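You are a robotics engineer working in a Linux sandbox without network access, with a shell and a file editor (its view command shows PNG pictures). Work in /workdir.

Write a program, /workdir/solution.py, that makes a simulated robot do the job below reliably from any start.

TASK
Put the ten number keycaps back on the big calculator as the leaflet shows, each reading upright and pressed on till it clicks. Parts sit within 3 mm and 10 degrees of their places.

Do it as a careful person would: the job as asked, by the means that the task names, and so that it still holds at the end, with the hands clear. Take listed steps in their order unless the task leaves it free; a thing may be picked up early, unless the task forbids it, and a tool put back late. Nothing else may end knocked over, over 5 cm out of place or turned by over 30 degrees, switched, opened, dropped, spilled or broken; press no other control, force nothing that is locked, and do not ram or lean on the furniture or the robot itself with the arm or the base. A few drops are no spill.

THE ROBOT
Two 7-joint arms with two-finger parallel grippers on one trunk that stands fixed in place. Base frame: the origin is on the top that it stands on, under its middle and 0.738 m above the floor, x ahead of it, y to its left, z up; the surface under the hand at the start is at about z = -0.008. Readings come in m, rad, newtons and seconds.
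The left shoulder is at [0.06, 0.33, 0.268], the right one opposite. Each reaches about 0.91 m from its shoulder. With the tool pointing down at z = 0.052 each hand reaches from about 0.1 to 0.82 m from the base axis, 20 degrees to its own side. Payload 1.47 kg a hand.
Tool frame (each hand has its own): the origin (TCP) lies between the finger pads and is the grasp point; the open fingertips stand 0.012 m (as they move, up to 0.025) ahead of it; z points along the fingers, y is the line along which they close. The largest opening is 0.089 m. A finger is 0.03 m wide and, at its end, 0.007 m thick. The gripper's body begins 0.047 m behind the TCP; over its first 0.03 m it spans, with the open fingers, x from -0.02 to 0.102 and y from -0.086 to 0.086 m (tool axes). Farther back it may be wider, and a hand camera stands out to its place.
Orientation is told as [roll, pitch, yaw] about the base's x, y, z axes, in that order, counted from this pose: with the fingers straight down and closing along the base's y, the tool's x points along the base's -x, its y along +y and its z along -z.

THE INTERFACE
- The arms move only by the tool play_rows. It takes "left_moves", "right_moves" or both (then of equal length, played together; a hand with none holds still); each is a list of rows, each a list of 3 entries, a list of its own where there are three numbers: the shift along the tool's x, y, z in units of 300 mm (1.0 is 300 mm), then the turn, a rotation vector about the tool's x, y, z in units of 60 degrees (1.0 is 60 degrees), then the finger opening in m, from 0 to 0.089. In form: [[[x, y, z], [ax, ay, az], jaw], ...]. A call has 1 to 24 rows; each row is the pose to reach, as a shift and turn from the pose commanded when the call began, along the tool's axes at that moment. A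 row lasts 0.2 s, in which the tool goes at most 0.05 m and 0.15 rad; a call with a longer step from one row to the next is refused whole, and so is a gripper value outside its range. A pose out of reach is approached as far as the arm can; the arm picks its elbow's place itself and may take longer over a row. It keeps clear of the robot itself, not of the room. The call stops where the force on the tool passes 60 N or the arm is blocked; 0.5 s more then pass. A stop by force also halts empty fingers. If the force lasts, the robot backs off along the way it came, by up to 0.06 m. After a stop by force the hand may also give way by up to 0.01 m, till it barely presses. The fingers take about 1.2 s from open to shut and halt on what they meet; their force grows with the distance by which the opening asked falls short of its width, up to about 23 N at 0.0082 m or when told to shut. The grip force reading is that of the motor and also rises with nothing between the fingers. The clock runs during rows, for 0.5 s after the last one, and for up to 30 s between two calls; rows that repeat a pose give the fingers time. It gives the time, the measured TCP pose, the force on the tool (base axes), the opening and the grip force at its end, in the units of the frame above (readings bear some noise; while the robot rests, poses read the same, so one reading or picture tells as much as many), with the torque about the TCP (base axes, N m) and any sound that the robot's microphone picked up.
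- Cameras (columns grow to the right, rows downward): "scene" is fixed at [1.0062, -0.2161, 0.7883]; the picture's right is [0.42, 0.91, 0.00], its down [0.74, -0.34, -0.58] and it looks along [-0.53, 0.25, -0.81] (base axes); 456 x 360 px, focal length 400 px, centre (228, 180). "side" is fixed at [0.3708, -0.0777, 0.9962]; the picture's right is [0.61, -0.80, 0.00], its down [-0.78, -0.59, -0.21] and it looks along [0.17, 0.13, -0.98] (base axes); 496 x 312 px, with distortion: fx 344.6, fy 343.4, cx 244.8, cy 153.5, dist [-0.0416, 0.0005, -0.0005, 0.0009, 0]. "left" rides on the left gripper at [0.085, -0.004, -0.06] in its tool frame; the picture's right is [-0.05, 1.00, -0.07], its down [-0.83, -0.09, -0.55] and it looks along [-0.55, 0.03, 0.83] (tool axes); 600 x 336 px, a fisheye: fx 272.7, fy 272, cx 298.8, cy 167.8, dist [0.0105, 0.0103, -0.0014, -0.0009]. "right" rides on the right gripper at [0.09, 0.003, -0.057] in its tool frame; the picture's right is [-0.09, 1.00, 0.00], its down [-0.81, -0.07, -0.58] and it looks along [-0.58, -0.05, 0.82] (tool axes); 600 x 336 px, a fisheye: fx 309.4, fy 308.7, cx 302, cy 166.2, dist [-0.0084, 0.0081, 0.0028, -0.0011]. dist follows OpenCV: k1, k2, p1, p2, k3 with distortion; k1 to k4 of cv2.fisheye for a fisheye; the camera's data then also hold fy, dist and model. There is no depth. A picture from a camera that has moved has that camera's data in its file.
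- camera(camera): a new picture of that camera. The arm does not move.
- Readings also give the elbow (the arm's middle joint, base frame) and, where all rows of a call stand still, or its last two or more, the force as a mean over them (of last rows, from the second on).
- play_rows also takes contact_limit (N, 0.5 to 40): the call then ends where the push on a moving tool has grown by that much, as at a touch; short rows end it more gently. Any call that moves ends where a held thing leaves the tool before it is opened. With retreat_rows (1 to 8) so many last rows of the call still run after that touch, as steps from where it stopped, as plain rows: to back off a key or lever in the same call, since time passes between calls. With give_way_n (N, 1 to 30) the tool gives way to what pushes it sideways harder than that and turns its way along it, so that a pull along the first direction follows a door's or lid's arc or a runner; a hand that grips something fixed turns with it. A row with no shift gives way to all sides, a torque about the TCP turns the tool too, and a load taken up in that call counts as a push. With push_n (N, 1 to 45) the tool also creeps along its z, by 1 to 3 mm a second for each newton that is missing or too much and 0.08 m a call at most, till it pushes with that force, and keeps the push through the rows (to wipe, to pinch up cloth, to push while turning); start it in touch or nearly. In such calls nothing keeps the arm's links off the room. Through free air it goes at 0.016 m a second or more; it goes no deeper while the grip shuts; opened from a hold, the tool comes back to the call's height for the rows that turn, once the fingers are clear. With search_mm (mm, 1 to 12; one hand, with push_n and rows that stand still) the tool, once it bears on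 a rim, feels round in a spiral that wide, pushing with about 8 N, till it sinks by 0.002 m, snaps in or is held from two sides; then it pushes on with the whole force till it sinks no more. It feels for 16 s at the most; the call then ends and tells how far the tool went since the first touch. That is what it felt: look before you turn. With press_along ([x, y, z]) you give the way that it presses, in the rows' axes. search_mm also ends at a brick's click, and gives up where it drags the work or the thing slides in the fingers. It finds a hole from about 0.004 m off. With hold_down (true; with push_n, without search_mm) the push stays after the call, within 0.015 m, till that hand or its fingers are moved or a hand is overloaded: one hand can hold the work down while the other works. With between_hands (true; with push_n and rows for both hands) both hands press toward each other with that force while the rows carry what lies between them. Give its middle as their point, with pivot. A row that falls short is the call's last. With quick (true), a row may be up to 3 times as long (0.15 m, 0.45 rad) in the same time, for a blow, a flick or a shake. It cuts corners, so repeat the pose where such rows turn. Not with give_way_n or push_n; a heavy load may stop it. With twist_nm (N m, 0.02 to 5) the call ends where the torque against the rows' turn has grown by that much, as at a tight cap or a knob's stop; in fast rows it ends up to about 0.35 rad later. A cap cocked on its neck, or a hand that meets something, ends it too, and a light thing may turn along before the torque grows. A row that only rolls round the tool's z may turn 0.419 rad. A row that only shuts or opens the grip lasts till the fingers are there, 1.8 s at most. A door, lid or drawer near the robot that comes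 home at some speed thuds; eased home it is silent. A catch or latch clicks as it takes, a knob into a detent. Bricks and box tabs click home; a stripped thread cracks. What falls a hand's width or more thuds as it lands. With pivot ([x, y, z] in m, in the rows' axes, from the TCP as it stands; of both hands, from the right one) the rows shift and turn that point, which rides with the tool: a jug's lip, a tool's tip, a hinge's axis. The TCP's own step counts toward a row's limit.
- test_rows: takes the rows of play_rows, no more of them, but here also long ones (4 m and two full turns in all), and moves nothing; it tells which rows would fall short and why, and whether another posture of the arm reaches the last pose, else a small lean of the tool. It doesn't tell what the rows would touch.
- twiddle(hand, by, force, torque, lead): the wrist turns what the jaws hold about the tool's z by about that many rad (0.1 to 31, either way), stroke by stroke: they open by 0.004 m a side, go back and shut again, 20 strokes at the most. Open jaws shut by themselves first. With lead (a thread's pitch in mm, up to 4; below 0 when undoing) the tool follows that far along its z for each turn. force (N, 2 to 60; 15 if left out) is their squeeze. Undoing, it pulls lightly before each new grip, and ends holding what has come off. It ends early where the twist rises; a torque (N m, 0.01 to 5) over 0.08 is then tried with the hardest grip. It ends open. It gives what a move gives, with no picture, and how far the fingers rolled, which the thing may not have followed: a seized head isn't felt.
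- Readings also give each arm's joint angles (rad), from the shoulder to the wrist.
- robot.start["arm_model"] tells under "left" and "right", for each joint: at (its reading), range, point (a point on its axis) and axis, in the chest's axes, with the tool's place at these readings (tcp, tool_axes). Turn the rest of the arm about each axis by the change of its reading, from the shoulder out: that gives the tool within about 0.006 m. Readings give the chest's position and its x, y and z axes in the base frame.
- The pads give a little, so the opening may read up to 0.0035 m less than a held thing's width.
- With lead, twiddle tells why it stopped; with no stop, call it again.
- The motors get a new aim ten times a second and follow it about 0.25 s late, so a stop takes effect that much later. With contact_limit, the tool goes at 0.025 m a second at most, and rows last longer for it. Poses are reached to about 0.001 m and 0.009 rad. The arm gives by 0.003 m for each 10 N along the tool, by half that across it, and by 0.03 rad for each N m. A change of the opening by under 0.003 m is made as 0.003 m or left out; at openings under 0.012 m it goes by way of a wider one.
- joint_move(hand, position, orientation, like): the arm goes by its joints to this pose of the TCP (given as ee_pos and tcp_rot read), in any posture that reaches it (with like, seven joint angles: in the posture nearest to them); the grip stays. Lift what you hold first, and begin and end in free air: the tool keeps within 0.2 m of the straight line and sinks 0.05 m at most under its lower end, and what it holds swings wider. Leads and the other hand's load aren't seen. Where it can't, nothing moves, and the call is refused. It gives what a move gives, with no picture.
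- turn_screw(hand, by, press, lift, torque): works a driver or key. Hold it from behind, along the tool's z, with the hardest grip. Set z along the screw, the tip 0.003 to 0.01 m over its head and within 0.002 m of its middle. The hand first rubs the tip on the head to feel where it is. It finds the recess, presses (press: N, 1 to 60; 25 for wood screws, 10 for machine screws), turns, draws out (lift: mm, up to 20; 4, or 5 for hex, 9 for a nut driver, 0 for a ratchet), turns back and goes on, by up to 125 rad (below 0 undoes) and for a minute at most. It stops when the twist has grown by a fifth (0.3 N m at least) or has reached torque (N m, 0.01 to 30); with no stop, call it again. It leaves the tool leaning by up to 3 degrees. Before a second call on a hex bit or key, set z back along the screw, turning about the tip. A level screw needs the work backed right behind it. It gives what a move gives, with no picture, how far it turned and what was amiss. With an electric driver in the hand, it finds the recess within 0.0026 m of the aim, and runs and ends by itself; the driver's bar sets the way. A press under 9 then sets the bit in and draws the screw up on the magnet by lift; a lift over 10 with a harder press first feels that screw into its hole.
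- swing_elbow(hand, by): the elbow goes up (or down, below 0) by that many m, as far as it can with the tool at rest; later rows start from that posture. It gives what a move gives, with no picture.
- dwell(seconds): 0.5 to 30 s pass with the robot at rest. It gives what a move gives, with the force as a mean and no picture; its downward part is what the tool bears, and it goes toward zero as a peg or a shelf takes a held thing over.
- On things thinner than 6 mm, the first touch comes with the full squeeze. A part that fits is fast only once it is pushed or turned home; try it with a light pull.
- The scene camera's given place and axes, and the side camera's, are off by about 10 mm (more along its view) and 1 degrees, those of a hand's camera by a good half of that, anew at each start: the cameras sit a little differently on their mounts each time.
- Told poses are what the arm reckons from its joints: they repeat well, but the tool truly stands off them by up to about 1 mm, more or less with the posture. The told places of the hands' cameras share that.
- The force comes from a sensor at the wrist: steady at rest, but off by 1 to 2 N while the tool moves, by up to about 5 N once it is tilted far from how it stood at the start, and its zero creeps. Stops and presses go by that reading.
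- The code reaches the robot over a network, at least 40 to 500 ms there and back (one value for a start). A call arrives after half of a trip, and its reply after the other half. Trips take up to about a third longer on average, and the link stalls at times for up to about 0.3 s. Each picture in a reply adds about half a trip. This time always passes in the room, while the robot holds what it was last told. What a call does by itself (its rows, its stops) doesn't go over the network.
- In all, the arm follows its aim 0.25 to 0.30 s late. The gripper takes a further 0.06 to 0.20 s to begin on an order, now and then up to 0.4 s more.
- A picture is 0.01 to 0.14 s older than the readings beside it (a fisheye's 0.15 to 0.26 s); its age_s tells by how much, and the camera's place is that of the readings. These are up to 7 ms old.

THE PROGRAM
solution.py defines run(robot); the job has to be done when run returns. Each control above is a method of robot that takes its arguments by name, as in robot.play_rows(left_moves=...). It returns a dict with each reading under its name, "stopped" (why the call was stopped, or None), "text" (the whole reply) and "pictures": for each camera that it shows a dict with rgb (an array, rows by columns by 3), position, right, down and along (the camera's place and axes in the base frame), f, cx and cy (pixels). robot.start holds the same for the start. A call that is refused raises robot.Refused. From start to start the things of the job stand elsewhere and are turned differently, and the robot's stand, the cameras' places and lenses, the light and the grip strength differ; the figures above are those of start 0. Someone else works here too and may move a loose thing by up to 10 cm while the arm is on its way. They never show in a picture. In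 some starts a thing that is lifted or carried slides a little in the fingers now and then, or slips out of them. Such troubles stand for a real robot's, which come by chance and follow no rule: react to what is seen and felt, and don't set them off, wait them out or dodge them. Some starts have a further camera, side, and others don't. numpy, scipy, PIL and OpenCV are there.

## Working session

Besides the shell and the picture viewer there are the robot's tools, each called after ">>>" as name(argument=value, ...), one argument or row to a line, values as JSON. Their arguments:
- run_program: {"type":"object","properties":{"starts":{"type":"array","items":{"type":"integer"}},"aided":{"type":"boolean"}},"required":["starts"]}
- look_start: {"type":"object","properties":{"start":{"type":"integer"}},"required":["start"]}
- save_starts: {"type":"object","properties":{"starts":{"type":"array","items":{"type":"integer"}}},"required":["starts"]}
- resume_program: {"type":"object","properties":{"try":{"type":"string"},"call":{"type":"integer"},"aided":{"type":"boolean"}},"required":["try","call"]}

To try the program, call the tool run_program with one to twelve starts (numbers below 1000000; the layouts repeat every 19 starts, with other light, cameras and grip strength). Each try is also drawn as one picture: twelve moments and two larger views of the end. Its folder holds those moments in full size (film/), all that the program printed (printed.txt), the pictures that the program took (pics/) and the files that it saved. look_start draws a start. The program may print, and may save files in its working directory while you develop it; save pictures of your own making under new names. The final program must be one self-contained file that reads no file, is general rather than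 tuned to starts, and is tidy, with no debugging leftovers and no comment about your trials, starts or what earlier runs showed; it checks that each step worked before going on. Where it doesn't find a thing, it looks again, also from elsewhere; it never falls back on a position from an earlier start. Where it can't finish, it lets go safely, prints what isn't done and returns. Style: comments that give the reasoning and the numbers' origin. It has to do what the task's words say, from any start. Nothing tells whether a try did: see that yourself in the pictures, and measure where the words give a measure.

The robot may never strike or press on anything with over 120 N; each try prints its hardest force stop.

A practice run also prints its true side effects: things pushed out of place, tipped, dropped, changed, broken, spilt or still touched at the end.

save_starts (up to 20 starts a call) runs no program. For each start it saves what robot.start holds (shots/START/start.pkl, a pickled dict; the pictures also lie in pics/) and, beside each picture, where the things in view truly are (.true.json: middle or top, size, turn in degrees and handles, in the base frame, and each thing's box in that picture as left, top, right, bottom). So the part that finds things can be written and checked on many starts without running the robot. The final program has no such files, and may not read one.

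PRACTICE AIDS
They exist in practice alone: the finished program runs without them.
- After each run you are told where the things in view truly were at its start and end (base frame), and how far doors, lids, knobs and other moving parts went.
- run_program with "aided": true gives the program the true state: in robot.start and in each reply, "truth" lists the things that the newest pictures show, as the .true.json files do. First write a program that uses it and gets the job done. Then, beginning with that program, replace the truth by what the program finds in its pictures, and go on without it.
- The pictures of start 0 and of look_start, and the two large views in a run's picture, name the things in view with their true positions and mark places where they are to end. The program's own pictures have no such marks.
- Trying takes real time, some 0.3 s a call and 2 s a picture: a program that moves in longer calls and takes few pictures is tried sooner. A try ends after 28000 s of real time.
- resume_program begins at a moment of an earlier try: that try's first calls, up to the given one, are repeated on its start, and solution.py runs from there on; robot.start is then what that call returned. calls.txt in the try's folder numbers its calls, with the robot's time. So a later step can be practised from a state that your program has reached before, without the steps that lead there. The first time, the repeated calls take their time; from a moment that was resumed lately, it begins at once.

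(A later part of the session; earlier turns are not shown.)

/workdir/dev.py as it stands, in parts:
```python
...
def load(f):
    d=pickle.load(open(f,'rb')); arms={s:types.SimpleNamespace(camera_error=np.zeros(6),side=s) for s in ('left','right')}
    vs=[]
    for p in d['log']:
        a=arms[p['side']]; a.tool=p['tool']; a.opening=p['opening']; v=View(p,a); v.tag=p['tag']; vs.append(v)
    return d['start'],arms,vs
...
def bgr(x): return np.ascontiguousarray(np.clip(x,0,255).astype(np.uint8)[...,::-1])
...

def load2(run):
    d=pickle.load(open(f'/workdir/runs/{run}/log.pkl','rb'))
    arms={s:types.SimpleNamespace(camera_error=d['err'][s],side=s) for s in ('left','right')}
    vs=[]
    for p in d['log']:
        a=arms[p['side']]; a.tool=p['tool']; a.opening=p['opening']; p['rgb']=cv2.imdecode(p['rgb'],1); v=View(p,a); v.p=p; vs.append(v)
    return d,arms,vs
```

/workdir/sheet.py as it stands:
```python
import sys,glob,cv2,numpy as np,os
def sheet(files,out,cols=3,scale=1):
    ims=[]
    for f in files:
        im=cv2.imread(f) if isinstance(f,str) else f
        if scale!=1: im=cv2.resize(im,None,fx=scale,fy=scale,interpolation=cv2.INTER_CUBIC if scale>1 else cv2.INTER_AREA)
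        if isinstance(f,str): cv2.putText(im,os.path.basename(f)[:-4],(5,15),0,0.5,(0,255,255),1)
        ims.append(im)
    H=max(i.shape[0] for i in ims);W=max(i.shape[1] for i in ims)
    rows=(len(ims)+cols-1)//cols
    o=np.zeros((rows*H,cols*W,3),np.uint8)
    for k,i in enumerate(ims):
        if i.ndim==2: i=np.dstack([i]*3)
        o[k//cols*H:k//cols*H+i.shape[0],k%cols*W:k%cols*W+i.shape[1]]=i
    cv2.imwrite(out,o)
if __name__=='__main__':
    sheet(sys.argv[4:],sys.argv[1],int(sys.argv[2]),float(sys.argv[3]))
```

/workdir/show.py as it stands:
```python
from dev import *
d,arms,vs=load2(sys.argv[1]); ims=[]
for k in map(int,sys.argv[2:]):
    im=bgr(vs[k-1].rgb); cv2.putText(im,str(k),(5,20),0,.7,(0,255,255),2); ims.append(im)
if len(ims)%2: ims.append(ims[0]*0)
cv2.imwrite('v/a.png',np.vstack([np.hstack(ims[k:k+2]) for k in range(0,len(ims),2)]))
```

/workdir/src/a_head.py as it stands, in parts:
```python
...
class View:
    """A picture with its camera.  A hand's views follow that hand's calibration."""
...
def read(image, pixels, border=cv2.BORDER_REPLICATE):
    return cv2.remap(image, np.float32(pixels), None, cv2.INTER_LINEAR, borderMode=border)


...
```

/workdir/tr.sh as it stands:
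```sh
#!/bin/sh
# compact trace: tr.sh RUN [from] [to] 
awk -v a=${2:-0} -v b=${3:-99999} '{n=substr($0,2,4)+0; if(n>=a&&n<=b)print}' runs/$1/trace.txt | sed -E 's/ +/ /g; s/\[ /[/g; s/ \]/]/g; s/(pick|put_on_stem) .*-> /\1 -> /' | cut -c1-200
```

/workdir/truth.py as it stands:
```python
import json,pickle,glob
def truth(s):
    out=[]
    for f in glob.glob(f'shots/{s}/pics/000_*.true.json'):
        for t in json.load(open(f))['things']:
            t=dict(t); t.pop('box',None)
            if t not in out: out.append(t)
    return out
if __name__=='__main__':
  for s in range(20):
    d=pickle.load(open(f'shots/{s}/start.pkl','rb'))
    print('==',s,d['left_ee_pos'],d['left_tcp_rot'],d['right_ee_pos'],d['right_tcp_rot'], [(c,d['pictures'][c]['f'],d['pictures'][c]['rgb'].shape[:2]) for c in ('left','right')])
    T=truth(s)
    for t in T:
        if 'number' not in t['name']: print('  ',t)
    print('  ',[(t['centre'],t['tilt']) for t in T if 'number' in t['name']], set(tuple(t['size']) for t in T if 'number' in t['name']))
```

```bash
cd /workdir; grep -n "press\|CHAOS\| fit " runs/018_start4/trace.txt | cut -c1-150
```

```text
196:[ 243    368s v 51]       CHAOS drop [ 0.013 -0.024]
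313:[ 381    583s v 73]     press  right 9 -> True 
314:[ 381    583s v 73]   fit  9 -> True 
326:[ 396    609s v 74]       CHAOS drop [ 0.023 -0.005]
405:[ 482    743s v 86]     press  left 8 -> True 
406:[ 482    743s v 86]   fit  8 -> True 
442:[ 525    810s v 91]       CHAOS drop [0.    0.028]
521:[ 610    943s v103]     press  left 7 -> True 
522:[ 610    943s v103]   fit  7 -> True 
534:[ 625    968s v104]       CHAOS drop [0. 0.]
571:[ 658   1010s v108]     press  right 6 -> True 
572:[ 658   1010s v108]   fit  6 -> True 
628:[ 717   1097s v115]     press  right 5 -> True 
629:[ 717   1097s v115]   fit  5 -> True 
662:[ 755   1159s v120]       CHAOS drop [0.001 0.001]
703:[ 797   1217s v126]     press  right 4 -> True 
704:[ 797   1217s v126]   fit  4 -> True 
748:[ 844   1288s v133]     press  right 3 -> False 
768:[ 862   1305s v137]     press  right 3 -> False 
788:[ 880   1322s v141]     press  right 3 -> False 
813:[ 908   1359s v147]     press  right 3 -> False 
833:[ 926   1376s v151]     press  right 3 -> False 
858:[ 954   1413s v157]     press  right 3 -> False 
883:[ 982   1450s v163]     press  right 3 -> False 
908:[1010   1487s v169]     press  right 3 -> False 
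933:[1038   1523s v175]     press  right 3 -> False 
958:[1066   1561s v181]     press  right 3 -> False 
983:[1094   1600s v187]     press  right 3 -> False 
984:[1094   1600s v187]   fit  3 -> False 
1060:[1179   1724s v201]     press  right 2 -> True 
1061:[1179   1724s v201]   fit  2 -> True 
1098:[1223   1800s v206]       CHAOS drop [-0.025  0.038]
1342:[1551   2280s v264]     press  left 1 -> True 
1343:[1551   2280s v264]   fit  1 -> True 
1456:[1664   2456s v281]     press  left 0 -> True 
1457:[1664   2456s v281]   fit  0 -> True 
```

```bash
cd /workdir && sh tr.sh 018_start4 798 880; python show.py 018_start4 132 133 134 135
```

```text
[800 1223s v126] transfer -> True right T[216.9 -441.6 67.]y-27.2[-0.6 -0.5 -0. 3. -0. 0.9 -0.1]
[802 1224s v127] look right -> view T[217.2 -441.7 67.2]y-27.2 F[-0.1 -0.9 -0.2] w33.9 true in-tool [4. -0.1 63.3] tilt0
[805 1230s v127] set_jaw right 0 -> None T[208.2 -437.6 28.2]y-27.1 F[-0.2 -1. 0.2] w21.5
[805 1230s v127] pick -> True 
[806 1233s v127] carry -> True T[268.3 -437.2 33.2]y-30.0 F[-0.3 -0.6 -0.3] w21.5
[808 1235s v127] touch right [-0. -0. -0.008] -> True T[268.2 -437.6 28.1]y-30.0 F[0.1 -0.9 0.1] w21.5
[809 1237s v127] set_jaw right 0.0340 -> None T[268.2 -437.6 28.1]y-30.0 F[-0.2 -0.8 0.1] w33.6
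[811 1240s v127] set_jaw right 0.0340 -> None T[277.5 -442.3 66.8]y-30.0 F[0.3 -0.9 -0.3] w33.6
[811 1240s v127] let_go right 0.0340 -> None 
[811 1240s v127] lay_down right T[268.1 -437.2 27.6]y-30.0 [-0.487 -0.255 0.001 2.779 0.013 0.879 0.028] T[-0. -2.1 23.2]y-90.0 -> True 
[813 1244s v127] transfer -> True right T[194.6 -480.2 307.6]y30.0[-1.3 -0.9 -0.1 2.6 0.5 1.7 -1.9]
[815 1245s v128] look right -> view T[194.6 -480.3 307.4]y29.8 F[0.1 -1. -0.3] w33.6
[817 1248s v128] transfer -> True right T[232.4 -487.3 63.7]y60.0[-1.1 -0.2 -0.1 2.8 0.6 1. -2.6]
[819 1250s v129] look right -> view T[232.8 -487.2 63.7]y60.0 F[-0.2 -0.6 -0.3] w33.6
[819 1250s v129] find_face_up -> Cap(3 0.97 sup0.73 at[265.2 -435.9 4.4] tilt0 yaw59) 
[822 1254s v129] transfer -> True right T[262.3 -455.5 88.3]y90.0[-0.5 -0.6 -0. 3. -0. 0.7 -2.1]
[824 1255s v130] look right -> view T[262. -455.4 88.7]y90.1 F[-0.1 -0.9 -0.1] w33.6
[824 1255s v130] identify [0.265 -0.434 0.008] view -> Cap(3 0.96 sup0.69 at[265.1 -436.2 4.8] tilt0 yaw59) 
[824 1255s v130] TRUE [266. -436. 5.] tilt 0 yaw 60.0 point off [-1. 2. 3.] 
[824 1255s v130] inspect_spot [0.265 -0.435 0.008] -> Cap(3 0.96 sup0.69 at[265.1 -436.2 4.8] tilt0 yaw59) 
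[824 1255s v130] take_stock ([0.272 -0.439 0.]) -> None 
[824 1255s v130] sits_on_stem Cap(3 0.96 sup0.69 at[265.1 -436.2 4.8] tilt0 yaw59) 3 -> False 
[824 1255s v130] choose_plan -> Plan(2.1 right [1] stem=True open34 in-tool[-0. -0. 22.6] goal[237. -91. 45.] lean0 q7 0.1>-1.9) 
[827 1261s v130] transfer -> True right T[265.1 -436.2 67.5]y-30.8[-0.5 -0.6 -0. 3.1 -0. 0.6 0.1]
[829 1262s v131] look right -> view T[264.8 -435.9 67.6]y-30.9 F[-0.1 -0.7 0.5] w33.6 true in-tool [1.2 -0.7 62.6] tilt0
[831 1267s v131] touch right [0. 0. -0.021] -> True T[266.2 -436.8 22.]y-30.4 F[-0.5 -0.8 0.6] w33.6
[833 1270s v131] set_jaw right 0 -> None T[265. -435.8 27.5]y-31.0 F[0.1 -0.7 -0.1] w21.5
[833 1270s v131] pick -> True 
[835 1278s v131] carry -> True T[236.6 -90.9 68.2]y164.6 F[0. -0.6 -0.4] w21.5
[837 1279s v132] look right -> view T[236.7 -91.1 68.2]y164.5 F[-0.4 -0.7 -0.4] w21.5 true in-tool [-0.2 0.1 22.2] tilt0
[837 1279s v132] find_held -> T[-0.4 0.3 22.6]y-90.0 
[837 1279s v132] track_keypad view -> True T[273. -70.1 -6.4]y-105.2 share 0.96
[839 1282s v132] touch right [-0. -0. -0.009] 6 -> False T[237.8 -90.8 47.6]y165.0 F[-0.8 -1. -0.2] w21.5
[840 1284s v132] set_jaw right 0.0240 -> None T[237.8 -90.8 47.5]y165.0 F[-0.5 -0.8 -0.3] w24.1
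[842 1287s v132] set_jaw right 0.0340 -> None T[237.6 -91.1 87.6]y165.0 F[0. -0.8 -0.1] w33.9
[842 1287s v132] let_go right 0.0240 -> None 
[842 1287s v132] put_on_stem -> True 
[844 1288s v133] look right -> view T[237.6 -91.1 87.6]y165.0 F[-0.2 -0.9 -0.2] w33.9 true in-tool [-0.1 1.2 63.6] tilt0
[844 1288s v133] track_keypad view -> True T[273.1 -70. -6.4]y-105.2 share 0.93
[844 1288s v133] sits_on_stem Cap(3 0.96 sup0.71 at[235.2 -90.7 26.] tilt1 yaw-105) 3 -> False 
[844 1288s v133] press right 3 -> False 
[846 1291s v133] transfer -> True right T[285.8 -124. 142.3]y120.3[0.4 -0.4 0. 2.7 0.7 1. -2.2]
[848 1292s v134] look right -> view T[286.3 -123.8 142.6]y120.3 F[0.1 -0.7 0.3] w33.9
[848 1292s v134] track_keypad view -> True T[273.2 -70.1 -6.4]y-105.4 share 0.99
[848 1292s v134] changed_spots -> ([0.238 -0.09 0.029],[0.291 -0.058 0.029],[0.295 -0.091 0.029],[0.32 -0.083 0.029]) 
[850 1295s v134] transfer -> True right T[266.3 -144.1 83.]y120.0[0.4 -0.3 -0. 2.8 0.8 0.9 -2.3]
[852 1296s v135] look right -> view T[266.3 -144.3 82.9]y119.8 F[0.1 -0.9 0.1] w33.9 true in-tool [0.4 22.9 73.] tilt0
[852 1296s v135] find_face_up -> Cap(3 0.98 sup0.72 at[238.1 -91. 25.6] tilt0 yaw-104) 
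[855 1300s v135] transfer -> True right T[254.8 -102.5 107.5]y150.0[0.9 -0.4 -0. 2.8 -0. 0.7 -1.8]
[857 1301s v136] look right -> view T[255.2 -103.3 108.3]y150.2 F[-0.4 -0.7 0.] w33.9
[857 1301s v136] identify [0.238 -0.09 0.028] view -> Cap(3 0.96 sup0.73 at[237.8 -91. 24.5] tilt0 yaw-105) 
[857 1301s v136] TRUE [238. -90. 24.] tilt 0 yaw -104.0 point off [-0. 0. 4.] 
[857 1301s v136] search_calculator -> None 
[857 1301s v136] take_stock ([0.238 -0.091 0.]) -> None 
[857 1301s v136] sits_on_stem Cap(3 0.96 sup0.73 at[237.8 -91. 24.5] tilt0 yaw-105) 3 -> True 
[860 1304s v136] transfer -> True right T[237.4 -91.4 92.3]y164.6[0.9 -0.3 -0. 2.8 -0. 0.7 -1.9]
[860 1304s v136] go_over 3 (left,right) -> right 
[862 1305s v137] look right -> view T[237.2 -91.4 92.3]y164.6 F[-0.3 -0.8 0.] w33.9 true in-tool [-0.3 1.4 68.3] tilt0
[862 1305s v137] track_keypad view -> True T[273.4 -70.3 -6.4]y-105.2 share 0.94
[862 1305s v137] sits_on_stem Cap(3 0.94 sup0.68 at[235.1 -90.8 26.7] tilt1 yaw-104) 3 -> False 
[862 1305s v137] press right 3 -> False 
[864 1308s v137] transfer -> True right T[286.1 -124.2 142.3]y120.3[0.4 -0.4 0. 2.7 0.7 1. -2.2]
[866 1309s v138] look right -> view T[286.4 -124.9 142.]y120.4 F[0. -0.6 0.6] w33.9
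[866 1309s v138] track_keypad view -> True T[273.2 -70. -6.4]y-105.3 share 0.99
[866 1309s v138] changed_spots -> ([0.237 -0.09 0.029],[0.301 -0.063 0.029],[0.32 -0.082 0.029]) 
[868 1311s v138] transfer -> True right T[265. -144.7 83.]y120.0[0.4 -0.3 0. 2.9 0.8 0.9 -2.3]
[870 1312s v139] look right -> view T[265.2 -145. 83.5]y119.9 F[-0.1 -0.6 -0.1] w33.9 true in-tool [0. 24.1 73.6] tilt0
[870 1312s v139] find_face_up -> Cap(3 0.98 sup0.77 at[238. -91.3 25.6] tilt0 yaw-103) 
[873 1317s v139] transfer -> True right T[253.5 -103.1 107.5]y150.0[0.9 -0.4 0. 2.8 0. 0.7 -1.8]
[875 1318s v140] look right -> view T[253.8 -103.6 107.7]y150.0 F[0. -0.5 0.2] w33.9
[875 1318s v140] identify [0.237 -0.09 0.028] view -> Cap(3 0.97 sup0.74 at[237.7 -91.2 24.3] tilt0 yaw-104) 
[875 1318s v140] TRUE [238. -90. 24.] tilt 0 yaw -104.0 point off [-1. -0. 4.] 
[875 1318s v140] search_calculator -> None 
[875 1318s v140] take_stock ([0.238 -0.091 0.025]) -> None 
[875 1318s v140] sits_on_stem Cap(3 0.97 sup0.74 at[237.7 -91.2 24.3] tilt0 yaw-104) 3 -> True 
[878 1321s v140] transfer -> True right T[237.4 -91.3 92.3]y164.7[0.9 -0.3 -0. 2.8 -0. 0.7 -1.9]
[878 1321s v140] go_over 3 (left,right) -> right 
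[880 1322s v141] look right -> view T[237.8 -91.9 92.8]y164.6 F[-0.1 -0.7 0.2] w33.9 true in-tool [0.3 1.9 68.8] tilt0
[880 1322s v141] track_keypad view -> True T[273. -70.2 -6.4]y-105.2 share 0.93
[880 1322s v141] sits_on_stem Cap(3 0.96 sup0.72 at[235. -90.7 26.3] tilt2 yaw-105) 3 -> False 
[880 1322s v141] press right 3 -> False 
```

View /workdir/v/a.png

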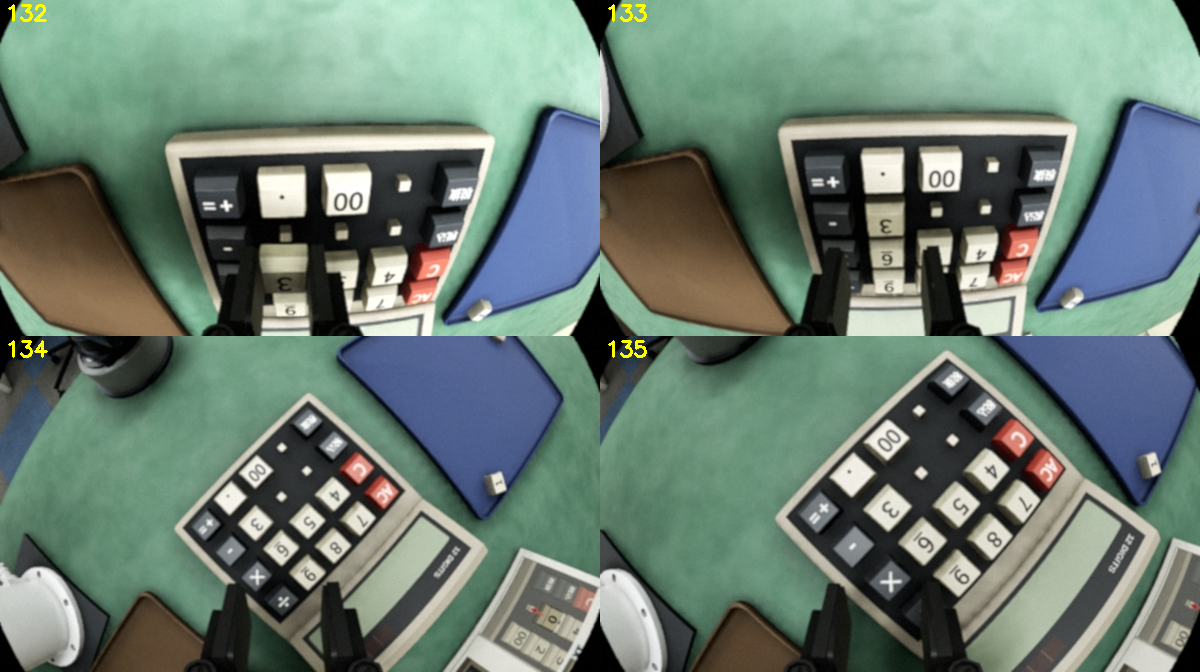

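```bash
cd /workdir && for r in 15 10 11; do echo == $r; grep -n "CHAOS\| fit \|choose_plan -> None\|choose_plan  -> None" runs/018_start$r/trace.txt | sed -E 's/ +/ /g' | cut -c1-100 | awk '{printf "%s | ", $0} END {print ""}'; done
```

```text
== 15
179:[ 217 313s v 43] fit 9 -> True  | 191:[ 232 341s v 44] CHAOS drop [ 0.01 -0.029] | 250:[ 299 449s v 55] choose_plan -> None  | 288:[ 348 531s v 65] choose_plan -> None  | 326:[ 397 608s v 75] choose_plan -> None  | 358:[ 440 674s v 84] choose_plan -> None  | 396:[ 489 752s v 94] choose_plan -> None  | 434:[ 538 830s v104] choose_plan -> None  | 466:[ 581 894s v113] choose_plan -> None  | 504:[ 630 974s v123] choose_plan -> None  | 542:[ 679 1052s v133] choose_plan -> None  | 543:[ 679 1052s v133] fit 8 -> False  | 617:[ 769 1202s v150] fit 7 -> True  | 629:[ 784 1230s v151] CHAOS drop [0.002 0.035] | 653:[ 809 1262s v156] choose_plan -> None  | 787:[ 975 1519s v183] fit 6 -> True  | 821:[1006 1568s v186] fit 5 -> True  | 877:[1064 1658s v193] fit 4 -> True  | 909:[1094 1706s v196] fit 3 -> True  | 940:[1123 1751s v199] fit 2 -> True  | 976:[1166 1824s v204] CHAOS drop [-0.044 0.035] | 1169:[1429 2242s v252] fit 1 -> True  | 1224:[1486 2330s v259] fit 0 -> True  | 
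== 10
180:[ 216 311s v 43] CHAOS drop [-0. 0.] | 214:[ 245 349s v 47] fit 9 -> True  | 245:[ 274 396s v 50] fit 8 -> True  | 276:[ 302 435s v 53] fit 7 -> True  | 289:[ 318 470s v 54] CHAOS drop [ 0.027 -0.007] | 314:[ 344 506s v 59] choose_plan -> None  | 334:[ 367 541s v 64] choose_plan -> None  | 354:[ 390 575s v 69] choose_plan -> None  | 374:[ 413 607s v 74] choose_plan -> None  | 394:[ 436 640s v 79] choose_plan -> None  | 414:[ 459 673s v 84] choose_plan -> None  | 434:[ 482 706s v 89] choose_plan -> None  | 454:[ 505 739s v 94] choose_plan -> None  | 474:[ 528 772s v 99] choose_plan -> None  | 494:[ 551 807s v104] choose_plan -> None  | 514:[ 574 840s v109] choose_plan -> None  | 515:[ 574 840s v109] fit 6 -> False  | 575:[ 641 950s v121] fit 5 -> True  | 588:[ 657 985s v122] CHAOS drop [-0.005 0.015] | 666:[ 740 1118s v134] fit 4 -> True  | 678:[ 755 1145s v135] CHAOS drop [0.009 0.008] | 755:[ 837 1268s v147] fit 3 -> True  | 785:[ 865 1312s v150] fit 2 -> True  | 816:[ 893 1354s v153] fit 1 -> True  | 856:[ 945 1433s v160] CHAOS drop [-0.001 -0.015] | 1174:[1402 2068s v255] choose_plan -> None  | 1342:[1645 2406s v308] choose_plan -> None  | 1500:[1868 2715s v357] choose_plan -> None  | 1663:[2101 3039s v408] choose_plan -> None  | 1826:[2334 3359s v459] choose_plan -> None  | 1989:[2567 3684s v510] choose_plan -> None  | 2152:[2800 4022s v561] choose_plan -> None  | 2320:[3043 4372s v614] choose_plan -> None  | 2427:[3186 4582s v644] fit 0 -> False  | 
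== 11
160:[ 208 332s v 41] CHAOS drop [-0.017 0.002] | 296:[ 369 624s v 65] fit 9 -> True  | 329:[ 400 675s v 68] fit 8 -> True  | 342:[ 416 709s v 69] CHAOS drop [ 0.025 -0.005] | 367:[ 442 753s v 74] choose_plan -> None  | 387:[ 465 792s v 79] choose_plan -> None  | 407:[ 488 832s v 84] choose_plan -> None  | 427:[ 511 871s v 89] choose_plan -> None  | 447:[ 534 911s v 94] choose_plan -> None  | 467:[ 557 950s v 99] choose_plan -> None  | 487:[ 580 990s v104] choose_plan -> None  | 507:[ 603 1029s v109] choose_plan -> None  | 527:[ 626 1069s v114] choose_plan -> None  | 547:[ 649 1108s v119] choose_plan -> None  | 567:[ 672 1148s v124] choose_plan -> None  | 568:[ 672 1148s v124] fit 7 -> False  | 627:[ 739 1272s v136] fit 6 -> True  | 980:[1160 2022s v188] fit 5 -> False  | 1154:[1358 2348s v213] fit 4 -> True  | 1166:[1373 2375s v214] CHAOS drop [-0. -0.] | 1202:[1404 2422s v218] fit 3 -> True  | 1214:[1419 2451s v219] CHAOS drop [-0. 0.] | 1249:[1449 2498s v223] fit 2 -> True  | 1305:[1507 2591s v230] fit 1 -> True  | 1317:[1522 2618s v231] CHAOS drop [ 0. -0.] | 1353:[1553 2666s v235] fit 0 -> True  | 
```

```bash
cd /workdir && sh tr.sh 018_start15 232 299 | grep -v transfer | cut -c1-170; echo; sh tr.sh 018_start10 318 344 | grep -E "TRUE|identify|any_pose"; sh tr.sh 018_start11 416 442 | grep -E "TRUE|identify|any_pose"; sh tr.sh 018_start10 945 1060 | grep -E "TRUE|identify|any_pose|choose|pick|lay_down|HEARD|carry"
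cat > t15.py <<'E'
from dev import *
ims=[]
for run,ks in [('018_start15',(52,53)),('018_start10',(56,57)),('018_start11',(71,72))]:
    d,arms,vs=load2(run)
    for k in ks: ims.append(bgr(vs[k-1].rgb))
cv2.imwrite('v/a.png',np.vstack([np.hstack(ims[k:k+2]) for k in range(0,len(ims),2)]))
E
python t15.py
```

```text
[232 341s v 44] set_jaw right 0 -> None T[339.2 -102.4 104.7]y5.7 F[-0.4 -0.1 0.2] w0.0
[232 341s v 44] CHAOS drop [0.01 -0.029]
[232 341s v 44] put_on_stem -> False 
[233 343s v 44] set_jaw right 0.0340 -> None T[339.2 -102.4 104.7]y5.7 F[-0.4 0.1 0.2] w34.1
[235 345s v 44] set_jaw right 0.0340 -> None T[339.3 -102.1 144.7]y5.7 F[-0.1 0.3 -0.2] w34.1
[235 345s v 44] let_go right 0.0340 -> None 
[238 350s v 45] look right -> view T[310. -107.7 156.7]y120.3 F[-0.3 0.1 0.2] w34.1
[238 350s v 45] track_keypad view -> True T[302.1 -75.3 -1.8]y-84.5 share 1.00
[238 350s v 45] changed_spots -> ([0.346 -0.12 0.032]) 
[242 356s v 46] look right -> view T[369.4 -152.9 95.6]y120.2 F[0. 0. 0.5] w34.1 true in-tool [-3.8 11.3 78.3] tilt153
[242 356s v 46] find_face_up -> Cap(None 0.78 sup0.25 at[355.3 -111. 28.8] tilt0 yaw-169) 
[247 360s v 47] look right -> view T[344.4 -116.3 106.4]y180.0 F[-0.3 0. 0.1] w34.1 true in-tool [-14.8 3.4 78.4] tilt153
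[252 369s v 48] look right -> view T[352.5 -139.3 104.7]y-60.0 F[-0.3 -0.1 0.3] w34.1 true in-tool [0. -18.6 79.2] tilt153
[257 375s v 49] look right -> view T[359.3 -105. 104.1]y60.1 F[-0.1 0.1 0.2] w34.1 true in-tool [11.8 4.1 75.5] tilt153
[257 375s v 49] find_any_pose -> Cap(None 0.00 sup0.54 at[358. -113.5 28.2] tilt155 yaw-99) 
[257 375s v 49] identify [0.346 -0.12 0.031] view -> Cap(None 0.00 sup0.54 at[358. -113.5 28.2] tilt155 yaw-99) 
[257 375s v 49] TRUE [359. -113. 28.] tilt 153 yaw -99.0 point off [-13. -7. 3.] 
[257 375s v 49] search_calculator -> None 
[257 375s v 49] take_stock ([0.339 -0.102 0.]) -> None 
[257 375s v 49] sits_on_stem Cap(None 0.00 sup0.62 at[218.3 16.7 5.2] tilt179 yaw-82) 8 -> False 
[257 375s v 49] choose_plan -> Plan(16.7 left [0, -9] stem=False open34 in-tool[-8. 0. 27.4] goal[220. 82. 32.] lean-30 q7 -2.4>-0.5) 
[261 386s v 49] REACH left hand ou row 3 (row 3: the arm would meet the robot's body; short by 0.012 m and 0.0 rad)
[261 389s v 49] take_stock ([0.218 0.017 0.005]) -> None 
[261 389s v 49] sits_on_stem Cap(None 0.00 sup0.62 at[218.3 16.7 5.2] tilt179 yaw-82) 8 -> False 
[261 389s v 49] choose_plan -> Plan(18.4 right [2, 11] stem=False open34 in-tool[-4. -0. 25.] goal[246. 101. 34.] lean45 q7 -0.3>-2.5) 
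[266 400s v 50] look right -> view T[214.7 37.2 67.]y97.5 F[-0.4 0. 0.2] w34.1 true in-tool [-2.8 -0.6 66.2] tilt180
[269 405s v 50] set_jaw right 0 -> None T[216.2 28.2 28.7]y97.1 F[-0.5 -0.1 0.7] w19.5
[269 405s v 50] pick -> True 
[271 411s v 50] carry -> True T[245.1 101.6 51.3]y-179.6 F[-0.4 -0.3 0.5] w19.5
[273 413s v 50] touch right [-0. -0. -0.008] -> True T[246. 100.7 35.3]y-179.7 F[-0.4 0.2 0.5] w19.5
[274 415s v 50] set_jaw right 0.0340 -> None T[246. 100.7 35.2]y-179.7 F[-0.4 0.1 0.2] w34.1
[276 418s v 50] set_jaw right 0.0340 -> None T[273.9 100.4 63.3]y-179.7 F[-0.6 -0.1 0.1] w34.1
[276 418s v 50] let_go right 0.0340 -> None 
[276 418s v 50] lay_down right T[245.5 101.2 33.5]y180.0 [0.757 0.671 0.109 1.688 0.509 1.379 -2.535] T[-10.3 0. -23.1]y180.0 -> True 
[280 423s v 51] look right -> view T[275.2 61. 322.]y90.0 F[-0.1 -0.1 0.5] w34.1
[284 428s v 52] look right -> view T[240.5 58.5 77.]y90.0 F[-0.2 0. 0.3] w34.1 true in-tool [-0.1 -2.3 77.7] tilt90
[284 428s v 52] find_face_up -> Cap(None 0.48 sup0.02 at[247. 97.4 8.3] tilt0 yaw8) 
[289 434s v 53] look right -> view T[234.7 104.6 88.6]y179.9 F[-0.3 -0.2 0.7] w34.1 true in-tool [-3.3 -3.6 76.6] tilt90
[294 443s v 54] look right -> view T[243.3 80.8 85.7]y-60.0 F[-0.4 -0.3 0.9] w34.1 true in-tool [-1.2 -5.4 76.4] tilt90
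[299 449s v 55] look right -> view T[250.1 115.8 86.]y59.9 F[-0.6 0. 0.6] w34.1 true in-tool [0.3 -3.2 76.4] tilt90
[299 449s v 55] find_any_pose -> Cap(4 0.88 sup0.59 at[237.3 100.5 11.8] tilt88 yaw161) 
[299 449s v 55] identify [0.236 0.1 0.013] view -> Cap(4 0.88 sup0.59 at[237.3 100.5 11.8] tilt88 yaw161) 
[299 449s v 55] TRUE [238. 101. 12.] tilt 90 yaw 14.0 point off [-2. -1. 1.] 
[299 449s v 55] inspect_spot [0.236 0.099 0.013] -> Cap(4 0.88 sup0.59 at[237.3 100.5 11.8] tilt88 yaw161) 
[299 449s v 55] take_stock ([0.256 0.1 0.]) -> None 
[299 449s v 55] sits_on_stem Cap(None 0.00 sup0.54 at[358. -113.5 28.2] tilt155 yaw-99) 8 -> False 
[299 449s v 55] choose_plan -> None 

[344 506s v 59] find_any_pose -> Cap(None 0.00 sup0.60 at[322.4 -34.4 33.] tilt126 yaw-33) 
[344 506s v 59] identify [0.323 -0.035 0.032] view -> Cap(None 0.00 sup0.60 at[322.4 -34.4 33.] tilt126 yaw-33) 
[344 506s v 59] TRUE [322. -33. 32.] tilt 126 yaw -32.0 point off [1. -2. 0.] 
[442 753s v 74] find_any_pose -> Cap(None 0.75 sup0.63 at[296.2 95.9 32.1] tilt100 yaw-3) 
[442 753s v 74] identify [0.296 0.097 0.03] view -> Cap(None 0.75 sup0.63 at[296.2 95.9 32.1] tilt100 yaw-3) 
[442 753s v 74] TRUE [296. 96. 31.] tilt 101 yaw -4.0 point off [-0. 1. -1.] 
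[971 1467s v165] find_any_pose -> Cap(None 0.60 sup0.26 at[337.7 -11.9 44.7] tilt73 yaw-74) 
[971 1467s v165] identify [0.332 -0.006 0.032] view -> None 
[971 1467s v165] TRUE [323. -33. 32.] tilt 118 yaw -23.0 point off [9. 27. 0.] 
[981 1480s v167] identify [0.322 0.021 0.032] view -> None 
[981 1480s v167] TRUE [323. -33. 32.] tilt 118 yaw -23.0 point off [-1. 54. 0.] 
[1005 1512s v172] find_any_pose -> Cap(None 0.22 sup0.44 at[274.2 -8.5 37.8] tilt10 yaw107) 
[1005 1512s v172] identify [0.284 0.009 0.032] view -> Cap(None 0.22 sup0.44 at[274.2 -8.5 37.8] tilt10 yaw107) 
[1005 1512s v172] TRUE [323. -33. 32.] tilt 118 yaw -23.0 point off [-39. 42. 0.] WRONG
[1005 1512s v172] choose_plan -> Plan(9.7 right [1, -1] stem=False open34 in-tool[-8. -0. 25.] goal[335. -157. 31.] lean-15 q7 0.4>0.0) 
[1014 1531s v173] pick -> False 
[1040 1562s v178] find_any_pose -> Cap(None 0.30 sup0.33 at[340.8 -17. 43.6] tilt91 yaw-62) 
[1040 1562s v178] identify [0.332 -0.005 0.032] view -> None 
[1040 1562s v178] TRUE [323. -33. 32.] tilt 118 yaw -23.0 point off [9. 28. 0.] 
[1060 1588s v182] find_any_pose -> Cap(None 0.00 sup0.30 at[329.7 10.6 39.9] tilt174 yaw19) 
[1060 1588s v182] identify [0.315 0.019 0.032] view -> None 
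[1060 1588s v182] TRUE [323. -33. 32.] tilt 118 yaw -23.0 point off [-8. 52. 0.] bash:  4163 Killed                     python t15.py
```

View /workdir/v/a.png

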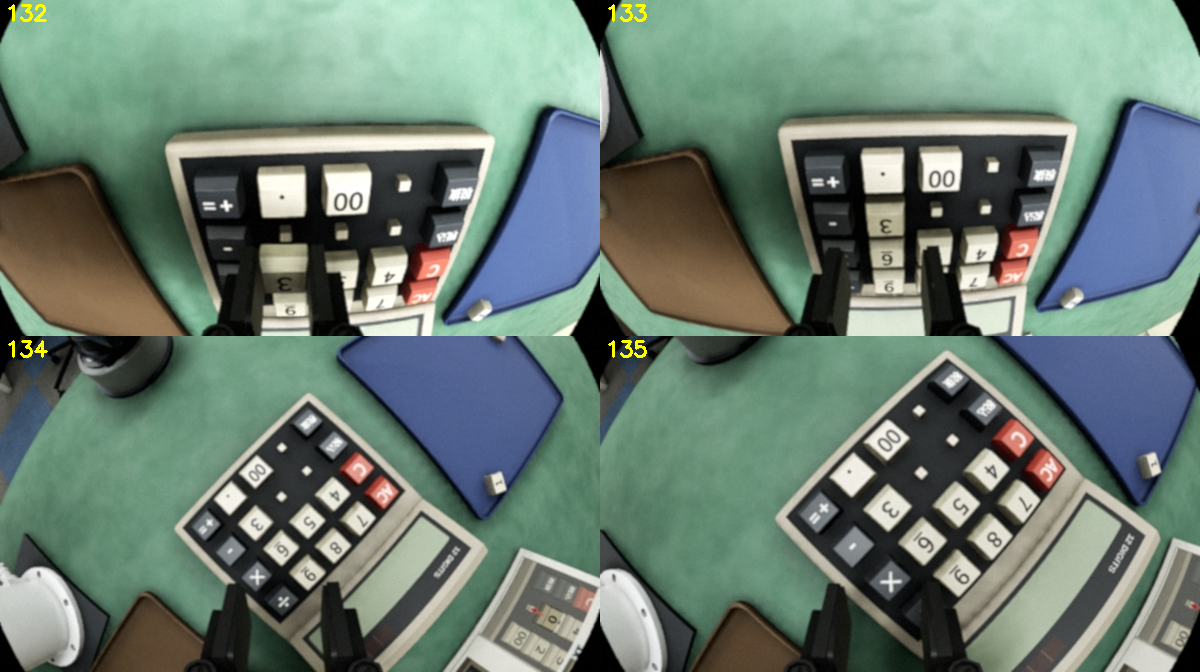

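```bash
cd /workdir && python - <<'E'
s=open('dev.py').read()
i=s.index('def load2')
s=s[:i]+'''class Lazy:
    def __init__(s,d,arms): s.d,s.arms=d,arms
    def __len__(s): return len(s.d['log'])
    def __getitem__(s,k):
        if isinstance(k,slice): return [s[i] for i in range(*k.indices(len(s)))]
        p=dict(s.d['log'][k]); a=s.arms[p['side']]; a.tool=p['tool']; a.opening=p['opening']; p['rgb']=cv2.imdecode(p['rgb'],1); v=View(p,a); v.p=p; return v
def load2(run):
    d=pickle.load(open(f'/workdir/runs/{run}/log.pkl','rb'))
    arms={s:types.SimpleNamespace(camera_error=d['err'][s],side=s) for s in ('left','right')}
    return d,arms,Lazy(d,arms)
'''
open('dev.py','w').write(s)
E
cat > t15.py <<'E'
from dev import *
ims=[]
for run,ks in [('018_start15',(46,47,48)),('018_start10',(56,57,58)),('018_start11',(71,72,73))]:
    d,arms,vs=load2(run)
    for k in ks: ims.append(cv2.resize(bgr(vs[k-1].rgb)[68:268,200:400],None,fx=2,fy=2,interpolation=cv2.INTER_CUBIC))
cv2.imwrite('v/a.png',np.vstack([np.hstack(ims[k:k+3]) for k in range(0,len(ims),3)]))
E
python t15.py; cat t12.py; cat t14.py
```

```text
from dev import *
from truth import truth
def desk_of(s):
    st=pickle.load(open(f'shots/{s}/start.pkl','rb')); tr=truth(s)
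    link=Link(types.SimpleNamespace(start=st)); arms=[Arm(link,k) for k in ('left','right')]; D=Desk(arms)
    D.keypad,D.scale=true_keypad(tr); D.table=D.keypad[2,3]
    for t in tr:
        T=level(*t['centre'][:2],D.table,np.radians(t['yaw']))
        if 'leaflet' in t['name']: D.leaflet=T@pose(position=(0,-.097,0))
        if 'tray' in t['name']: D.trays.append((T,np.array(t['size'][:2])/2,TRAY_FLOOR*t['size'][0],TRAY_RIM*t['size'][0]))
        if 'number' in t['name']:
            c=Cap.__new__(Cap); c.pose=level(*t['centre'],np.radians(t['yaw']))@pose(turn('x',np.pi*(t['tilt']>170))); c.digit=5; c.tilt=t['tilt']; D.caps.append(c)
    return D,arms
if __name__=='__main__':
  for s in map(int,sys.argv[1:]):
    D,arms=desk_of(s); out=[]
    for c in D.caps:
        t=time.time(); p=choose_plan(D,arms,c,Counter())
        if p is None or p.cost>3: print(s,c.centre,c.tilt,p and f"{p.cost:.1f} {p.kind[0]} {[int(k) for k in p.kind[1:]]} {p.to_stem} open{p.opening:.3f} {np.linalg.inv(p.grasp)[:3,3]} goal{p.goal[:3,3]} lean{np.degrees(np.arcsin(p.goal[2,0])):.0f}",round(time.time()-t,1))
from t12 import *
D,arms=desk_of(15); c=D.caps[0]; fl=D.floor_at(np.array([.23,.1,0]))
def show(p): return p and f"{p.cost:.1f} {p.kind[0]} {[int(k) for k in p.kind[1:]]} {p.to_stem} open{p.opening:.3f} {np.linalg.inv(p.grasp)[:3,3]} goal{p.goal[:3,3]} picklean{np.degrees(np.arcsin((c.pose@p.grasp)[2,0])):.0f} lean{np.degrees(np.arcsin(p.goal[2,0])):.0f} low{(apply(p.goal@np.linalg.inv(p.grasp),CAP_CORNERS)[:,2].min()-fl)*1e3:.1f}"
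for R in (turn('x',np.pi),turn('x',np.pi/2),turn('x',-np.pi/2),turn('y',np.pi/2),turn('y',np.pi/2+.17)):
    c.pose=pose(turn('z',-1)@R,(.23,.1,0)); c.pose[2,3]=fl-apply(c.pose,CAP_CORNERS)[:,2].min()
    ps=sorted(plans_to_floor(D,arms,c),key=lambda p:p.cost)
    for p in ps[:4]: print(show(p))
    print()
```

View /workdir/v/a.png

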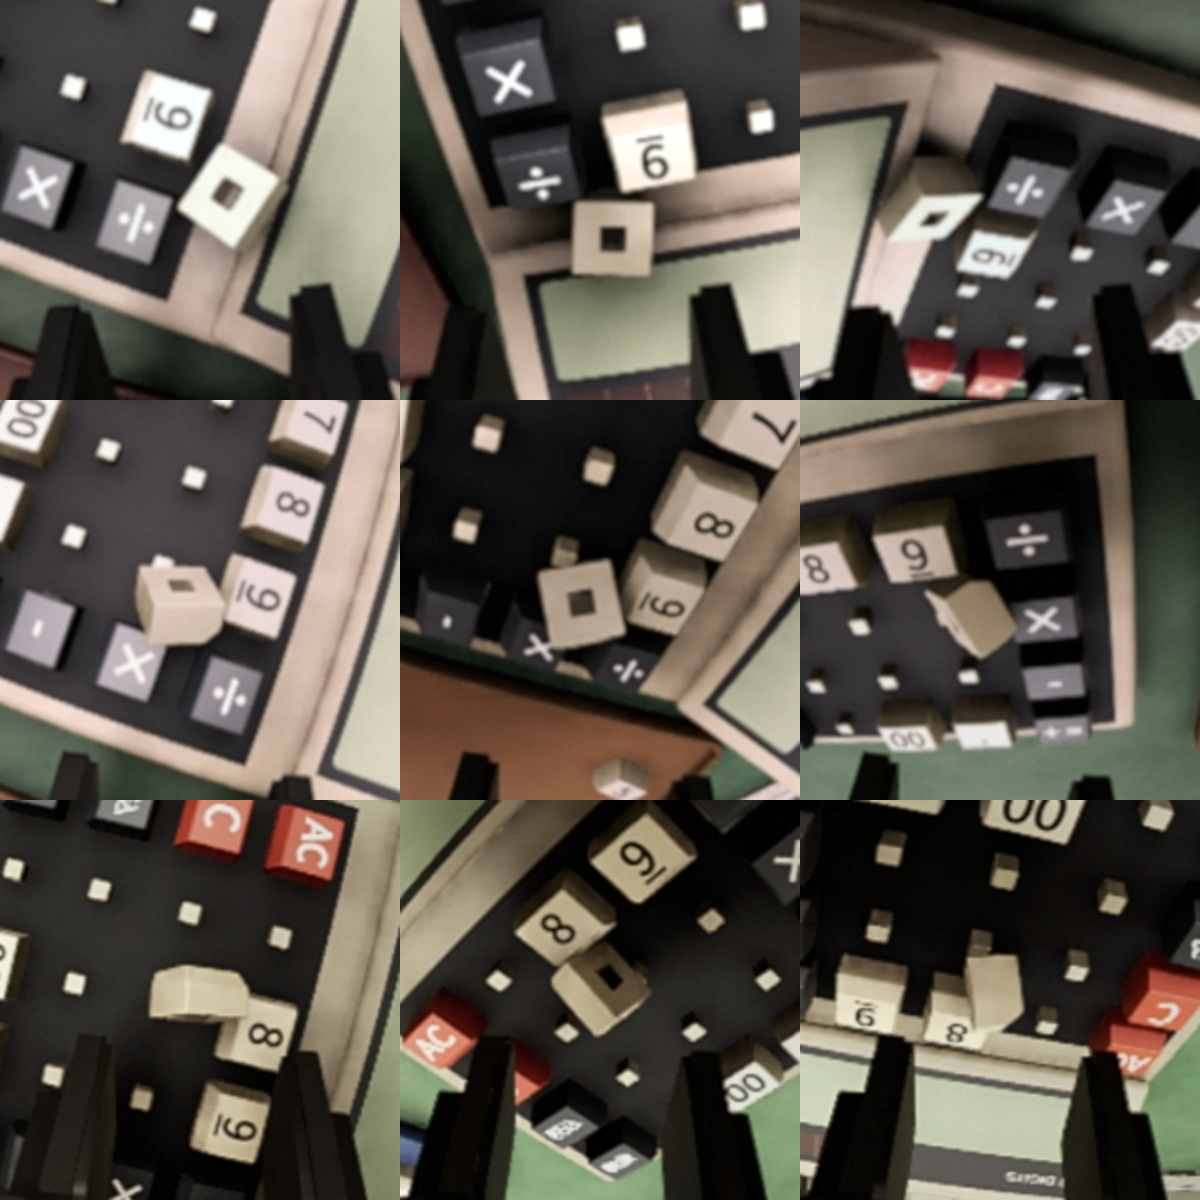

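```bash
cd /workdir && for r in runs/018_* runs/017_* runs/015_*; do grep -B1 WRONG $r/trace.txt | grep -v '^--' | sed -E 's/ +/ /g; s/\[ /[/g' | paste - - | sed -E 's/identify.*-> //; s/\t\[[^]]*\]//' | cut -c1-170 | head -6| sed "s#^#${r#runs/} #"; done; echo; echo "None results although a cap was within 15 mm:"; python - <<'E'
import glob,re
for f in sorted(glob.glob('/workdir/runs/01[578]_*/trace.txt')):
    L=open(f).read().split('\n')
    for i,l in enumerate(L):
        if 'TRUE' in l and '-> None' in L[i-1]:
            off=[float(x) for x in re.search(r'point off \[(.*?)\]',l).group(1).split()]
            if sum(o*o for o in off)<20**2: print(f[14:25],re.sub(' +',' ',L[i-2])[:110],re.sub(' +',' ',l[22:]))
E
```

```text
018_start10 [1005 1512s v172] Cap(None 0.22 sup0.44 at[274.2 -8.5 37.8] tilt10 yaw107)  TRUE [323. -33. 32.] tilt 118 yaw -23.0 point off [-39. 42. 0.] WRONG
018_start10 [3174 4555s v643] Cap(None 0.26 sup0.44 at[327. 12.6 36.8] tilt12 yaw-71)  TRUE [323. -33. 32.] tilt 118 yaw -23.0 point off [-3. 56. 0.] WRONG
018_start4 [144 214s v 30] Cap(4 0.97 sup0.72 at[293. 144.2 2.8] tilt0 yaw152)  TRUE [294. 145. 5.] tilt 0 yaw 152.0 point off [-1. -2. 3.] WRONG
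018_start6 [195 303s v 41] Cap(7 0.97 sup0.67 at[239.3 -72.2 4.6] tilt0 yaw-150)  TRUE [239. -73. 7.] tilt 0 yaw -150.0 point off [0. 2. 5.] WRONG
018_start6 [567 912s v 96] Cap(5 0.97 sup0.61 at[367.1 -89.4 4.1] tilt0 yaw-71)  TRUE [368. -90. 7.] tilt 0 yaw -72.0 point off [-0. 2. 5.] WRONG
018_start6 [738 1183s v121] Cap(4 0.97 sup0.73 at[317.7 120.3 28.4] tilt0 yaw-106)  TRUE [319. 121. 26.] tilt 0 yaw -106.0 point off [2. -5. 5.] WRONG
018_start6 [810 1290s v130] Cap(3 0.96 sup0.66 at[276.6 69. 28.5] tilt0 yaw-101)  TRUE [278. 69. 26.] tilt 0 yaw -102.0 point off [4. 4. 5.] WRONG
018_start6 [925 1472s v147] Cap(2 0.95 sup0.71 at[283.4 97.7 28. ] tilt0 yaw-103)  TRUE [285. 98. 26.] tilt 0 yaw -103.0 point off [3. -4. 5.] WRONG

None results although a cap was within 15 mm:
018_start15 [ 852 1326s v165] find_any_pose -> Cap(None 0.00 sup0.20 at[309.7 -65.9 28.9] tilt131 yaw-85)   TRUE [312. -44. 31.] tilt 130 yaw 10.0 point off [ 5. -14. 0.] 
018_start15 [1238 1933s v218] find_any_pose -> Cap(None 0.22 sup0.26 at[360.1 -90.3 33.2] tilt98 yaw95)   TRUE [ 359. -113. 28.] tilt 154 yaw -98.0 point off [-5. 17. 3.] 
018_start15 [1303 2034s v231] find_any_pose -> Cap(None 0.25 sup0.23 at[359.7 -88.2 34.7] tilt98 yaw-86)   TRUE [ 359. -113. 28.] tilt 154 yaw -98.0 point off [-3. 17. 3.] 
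```

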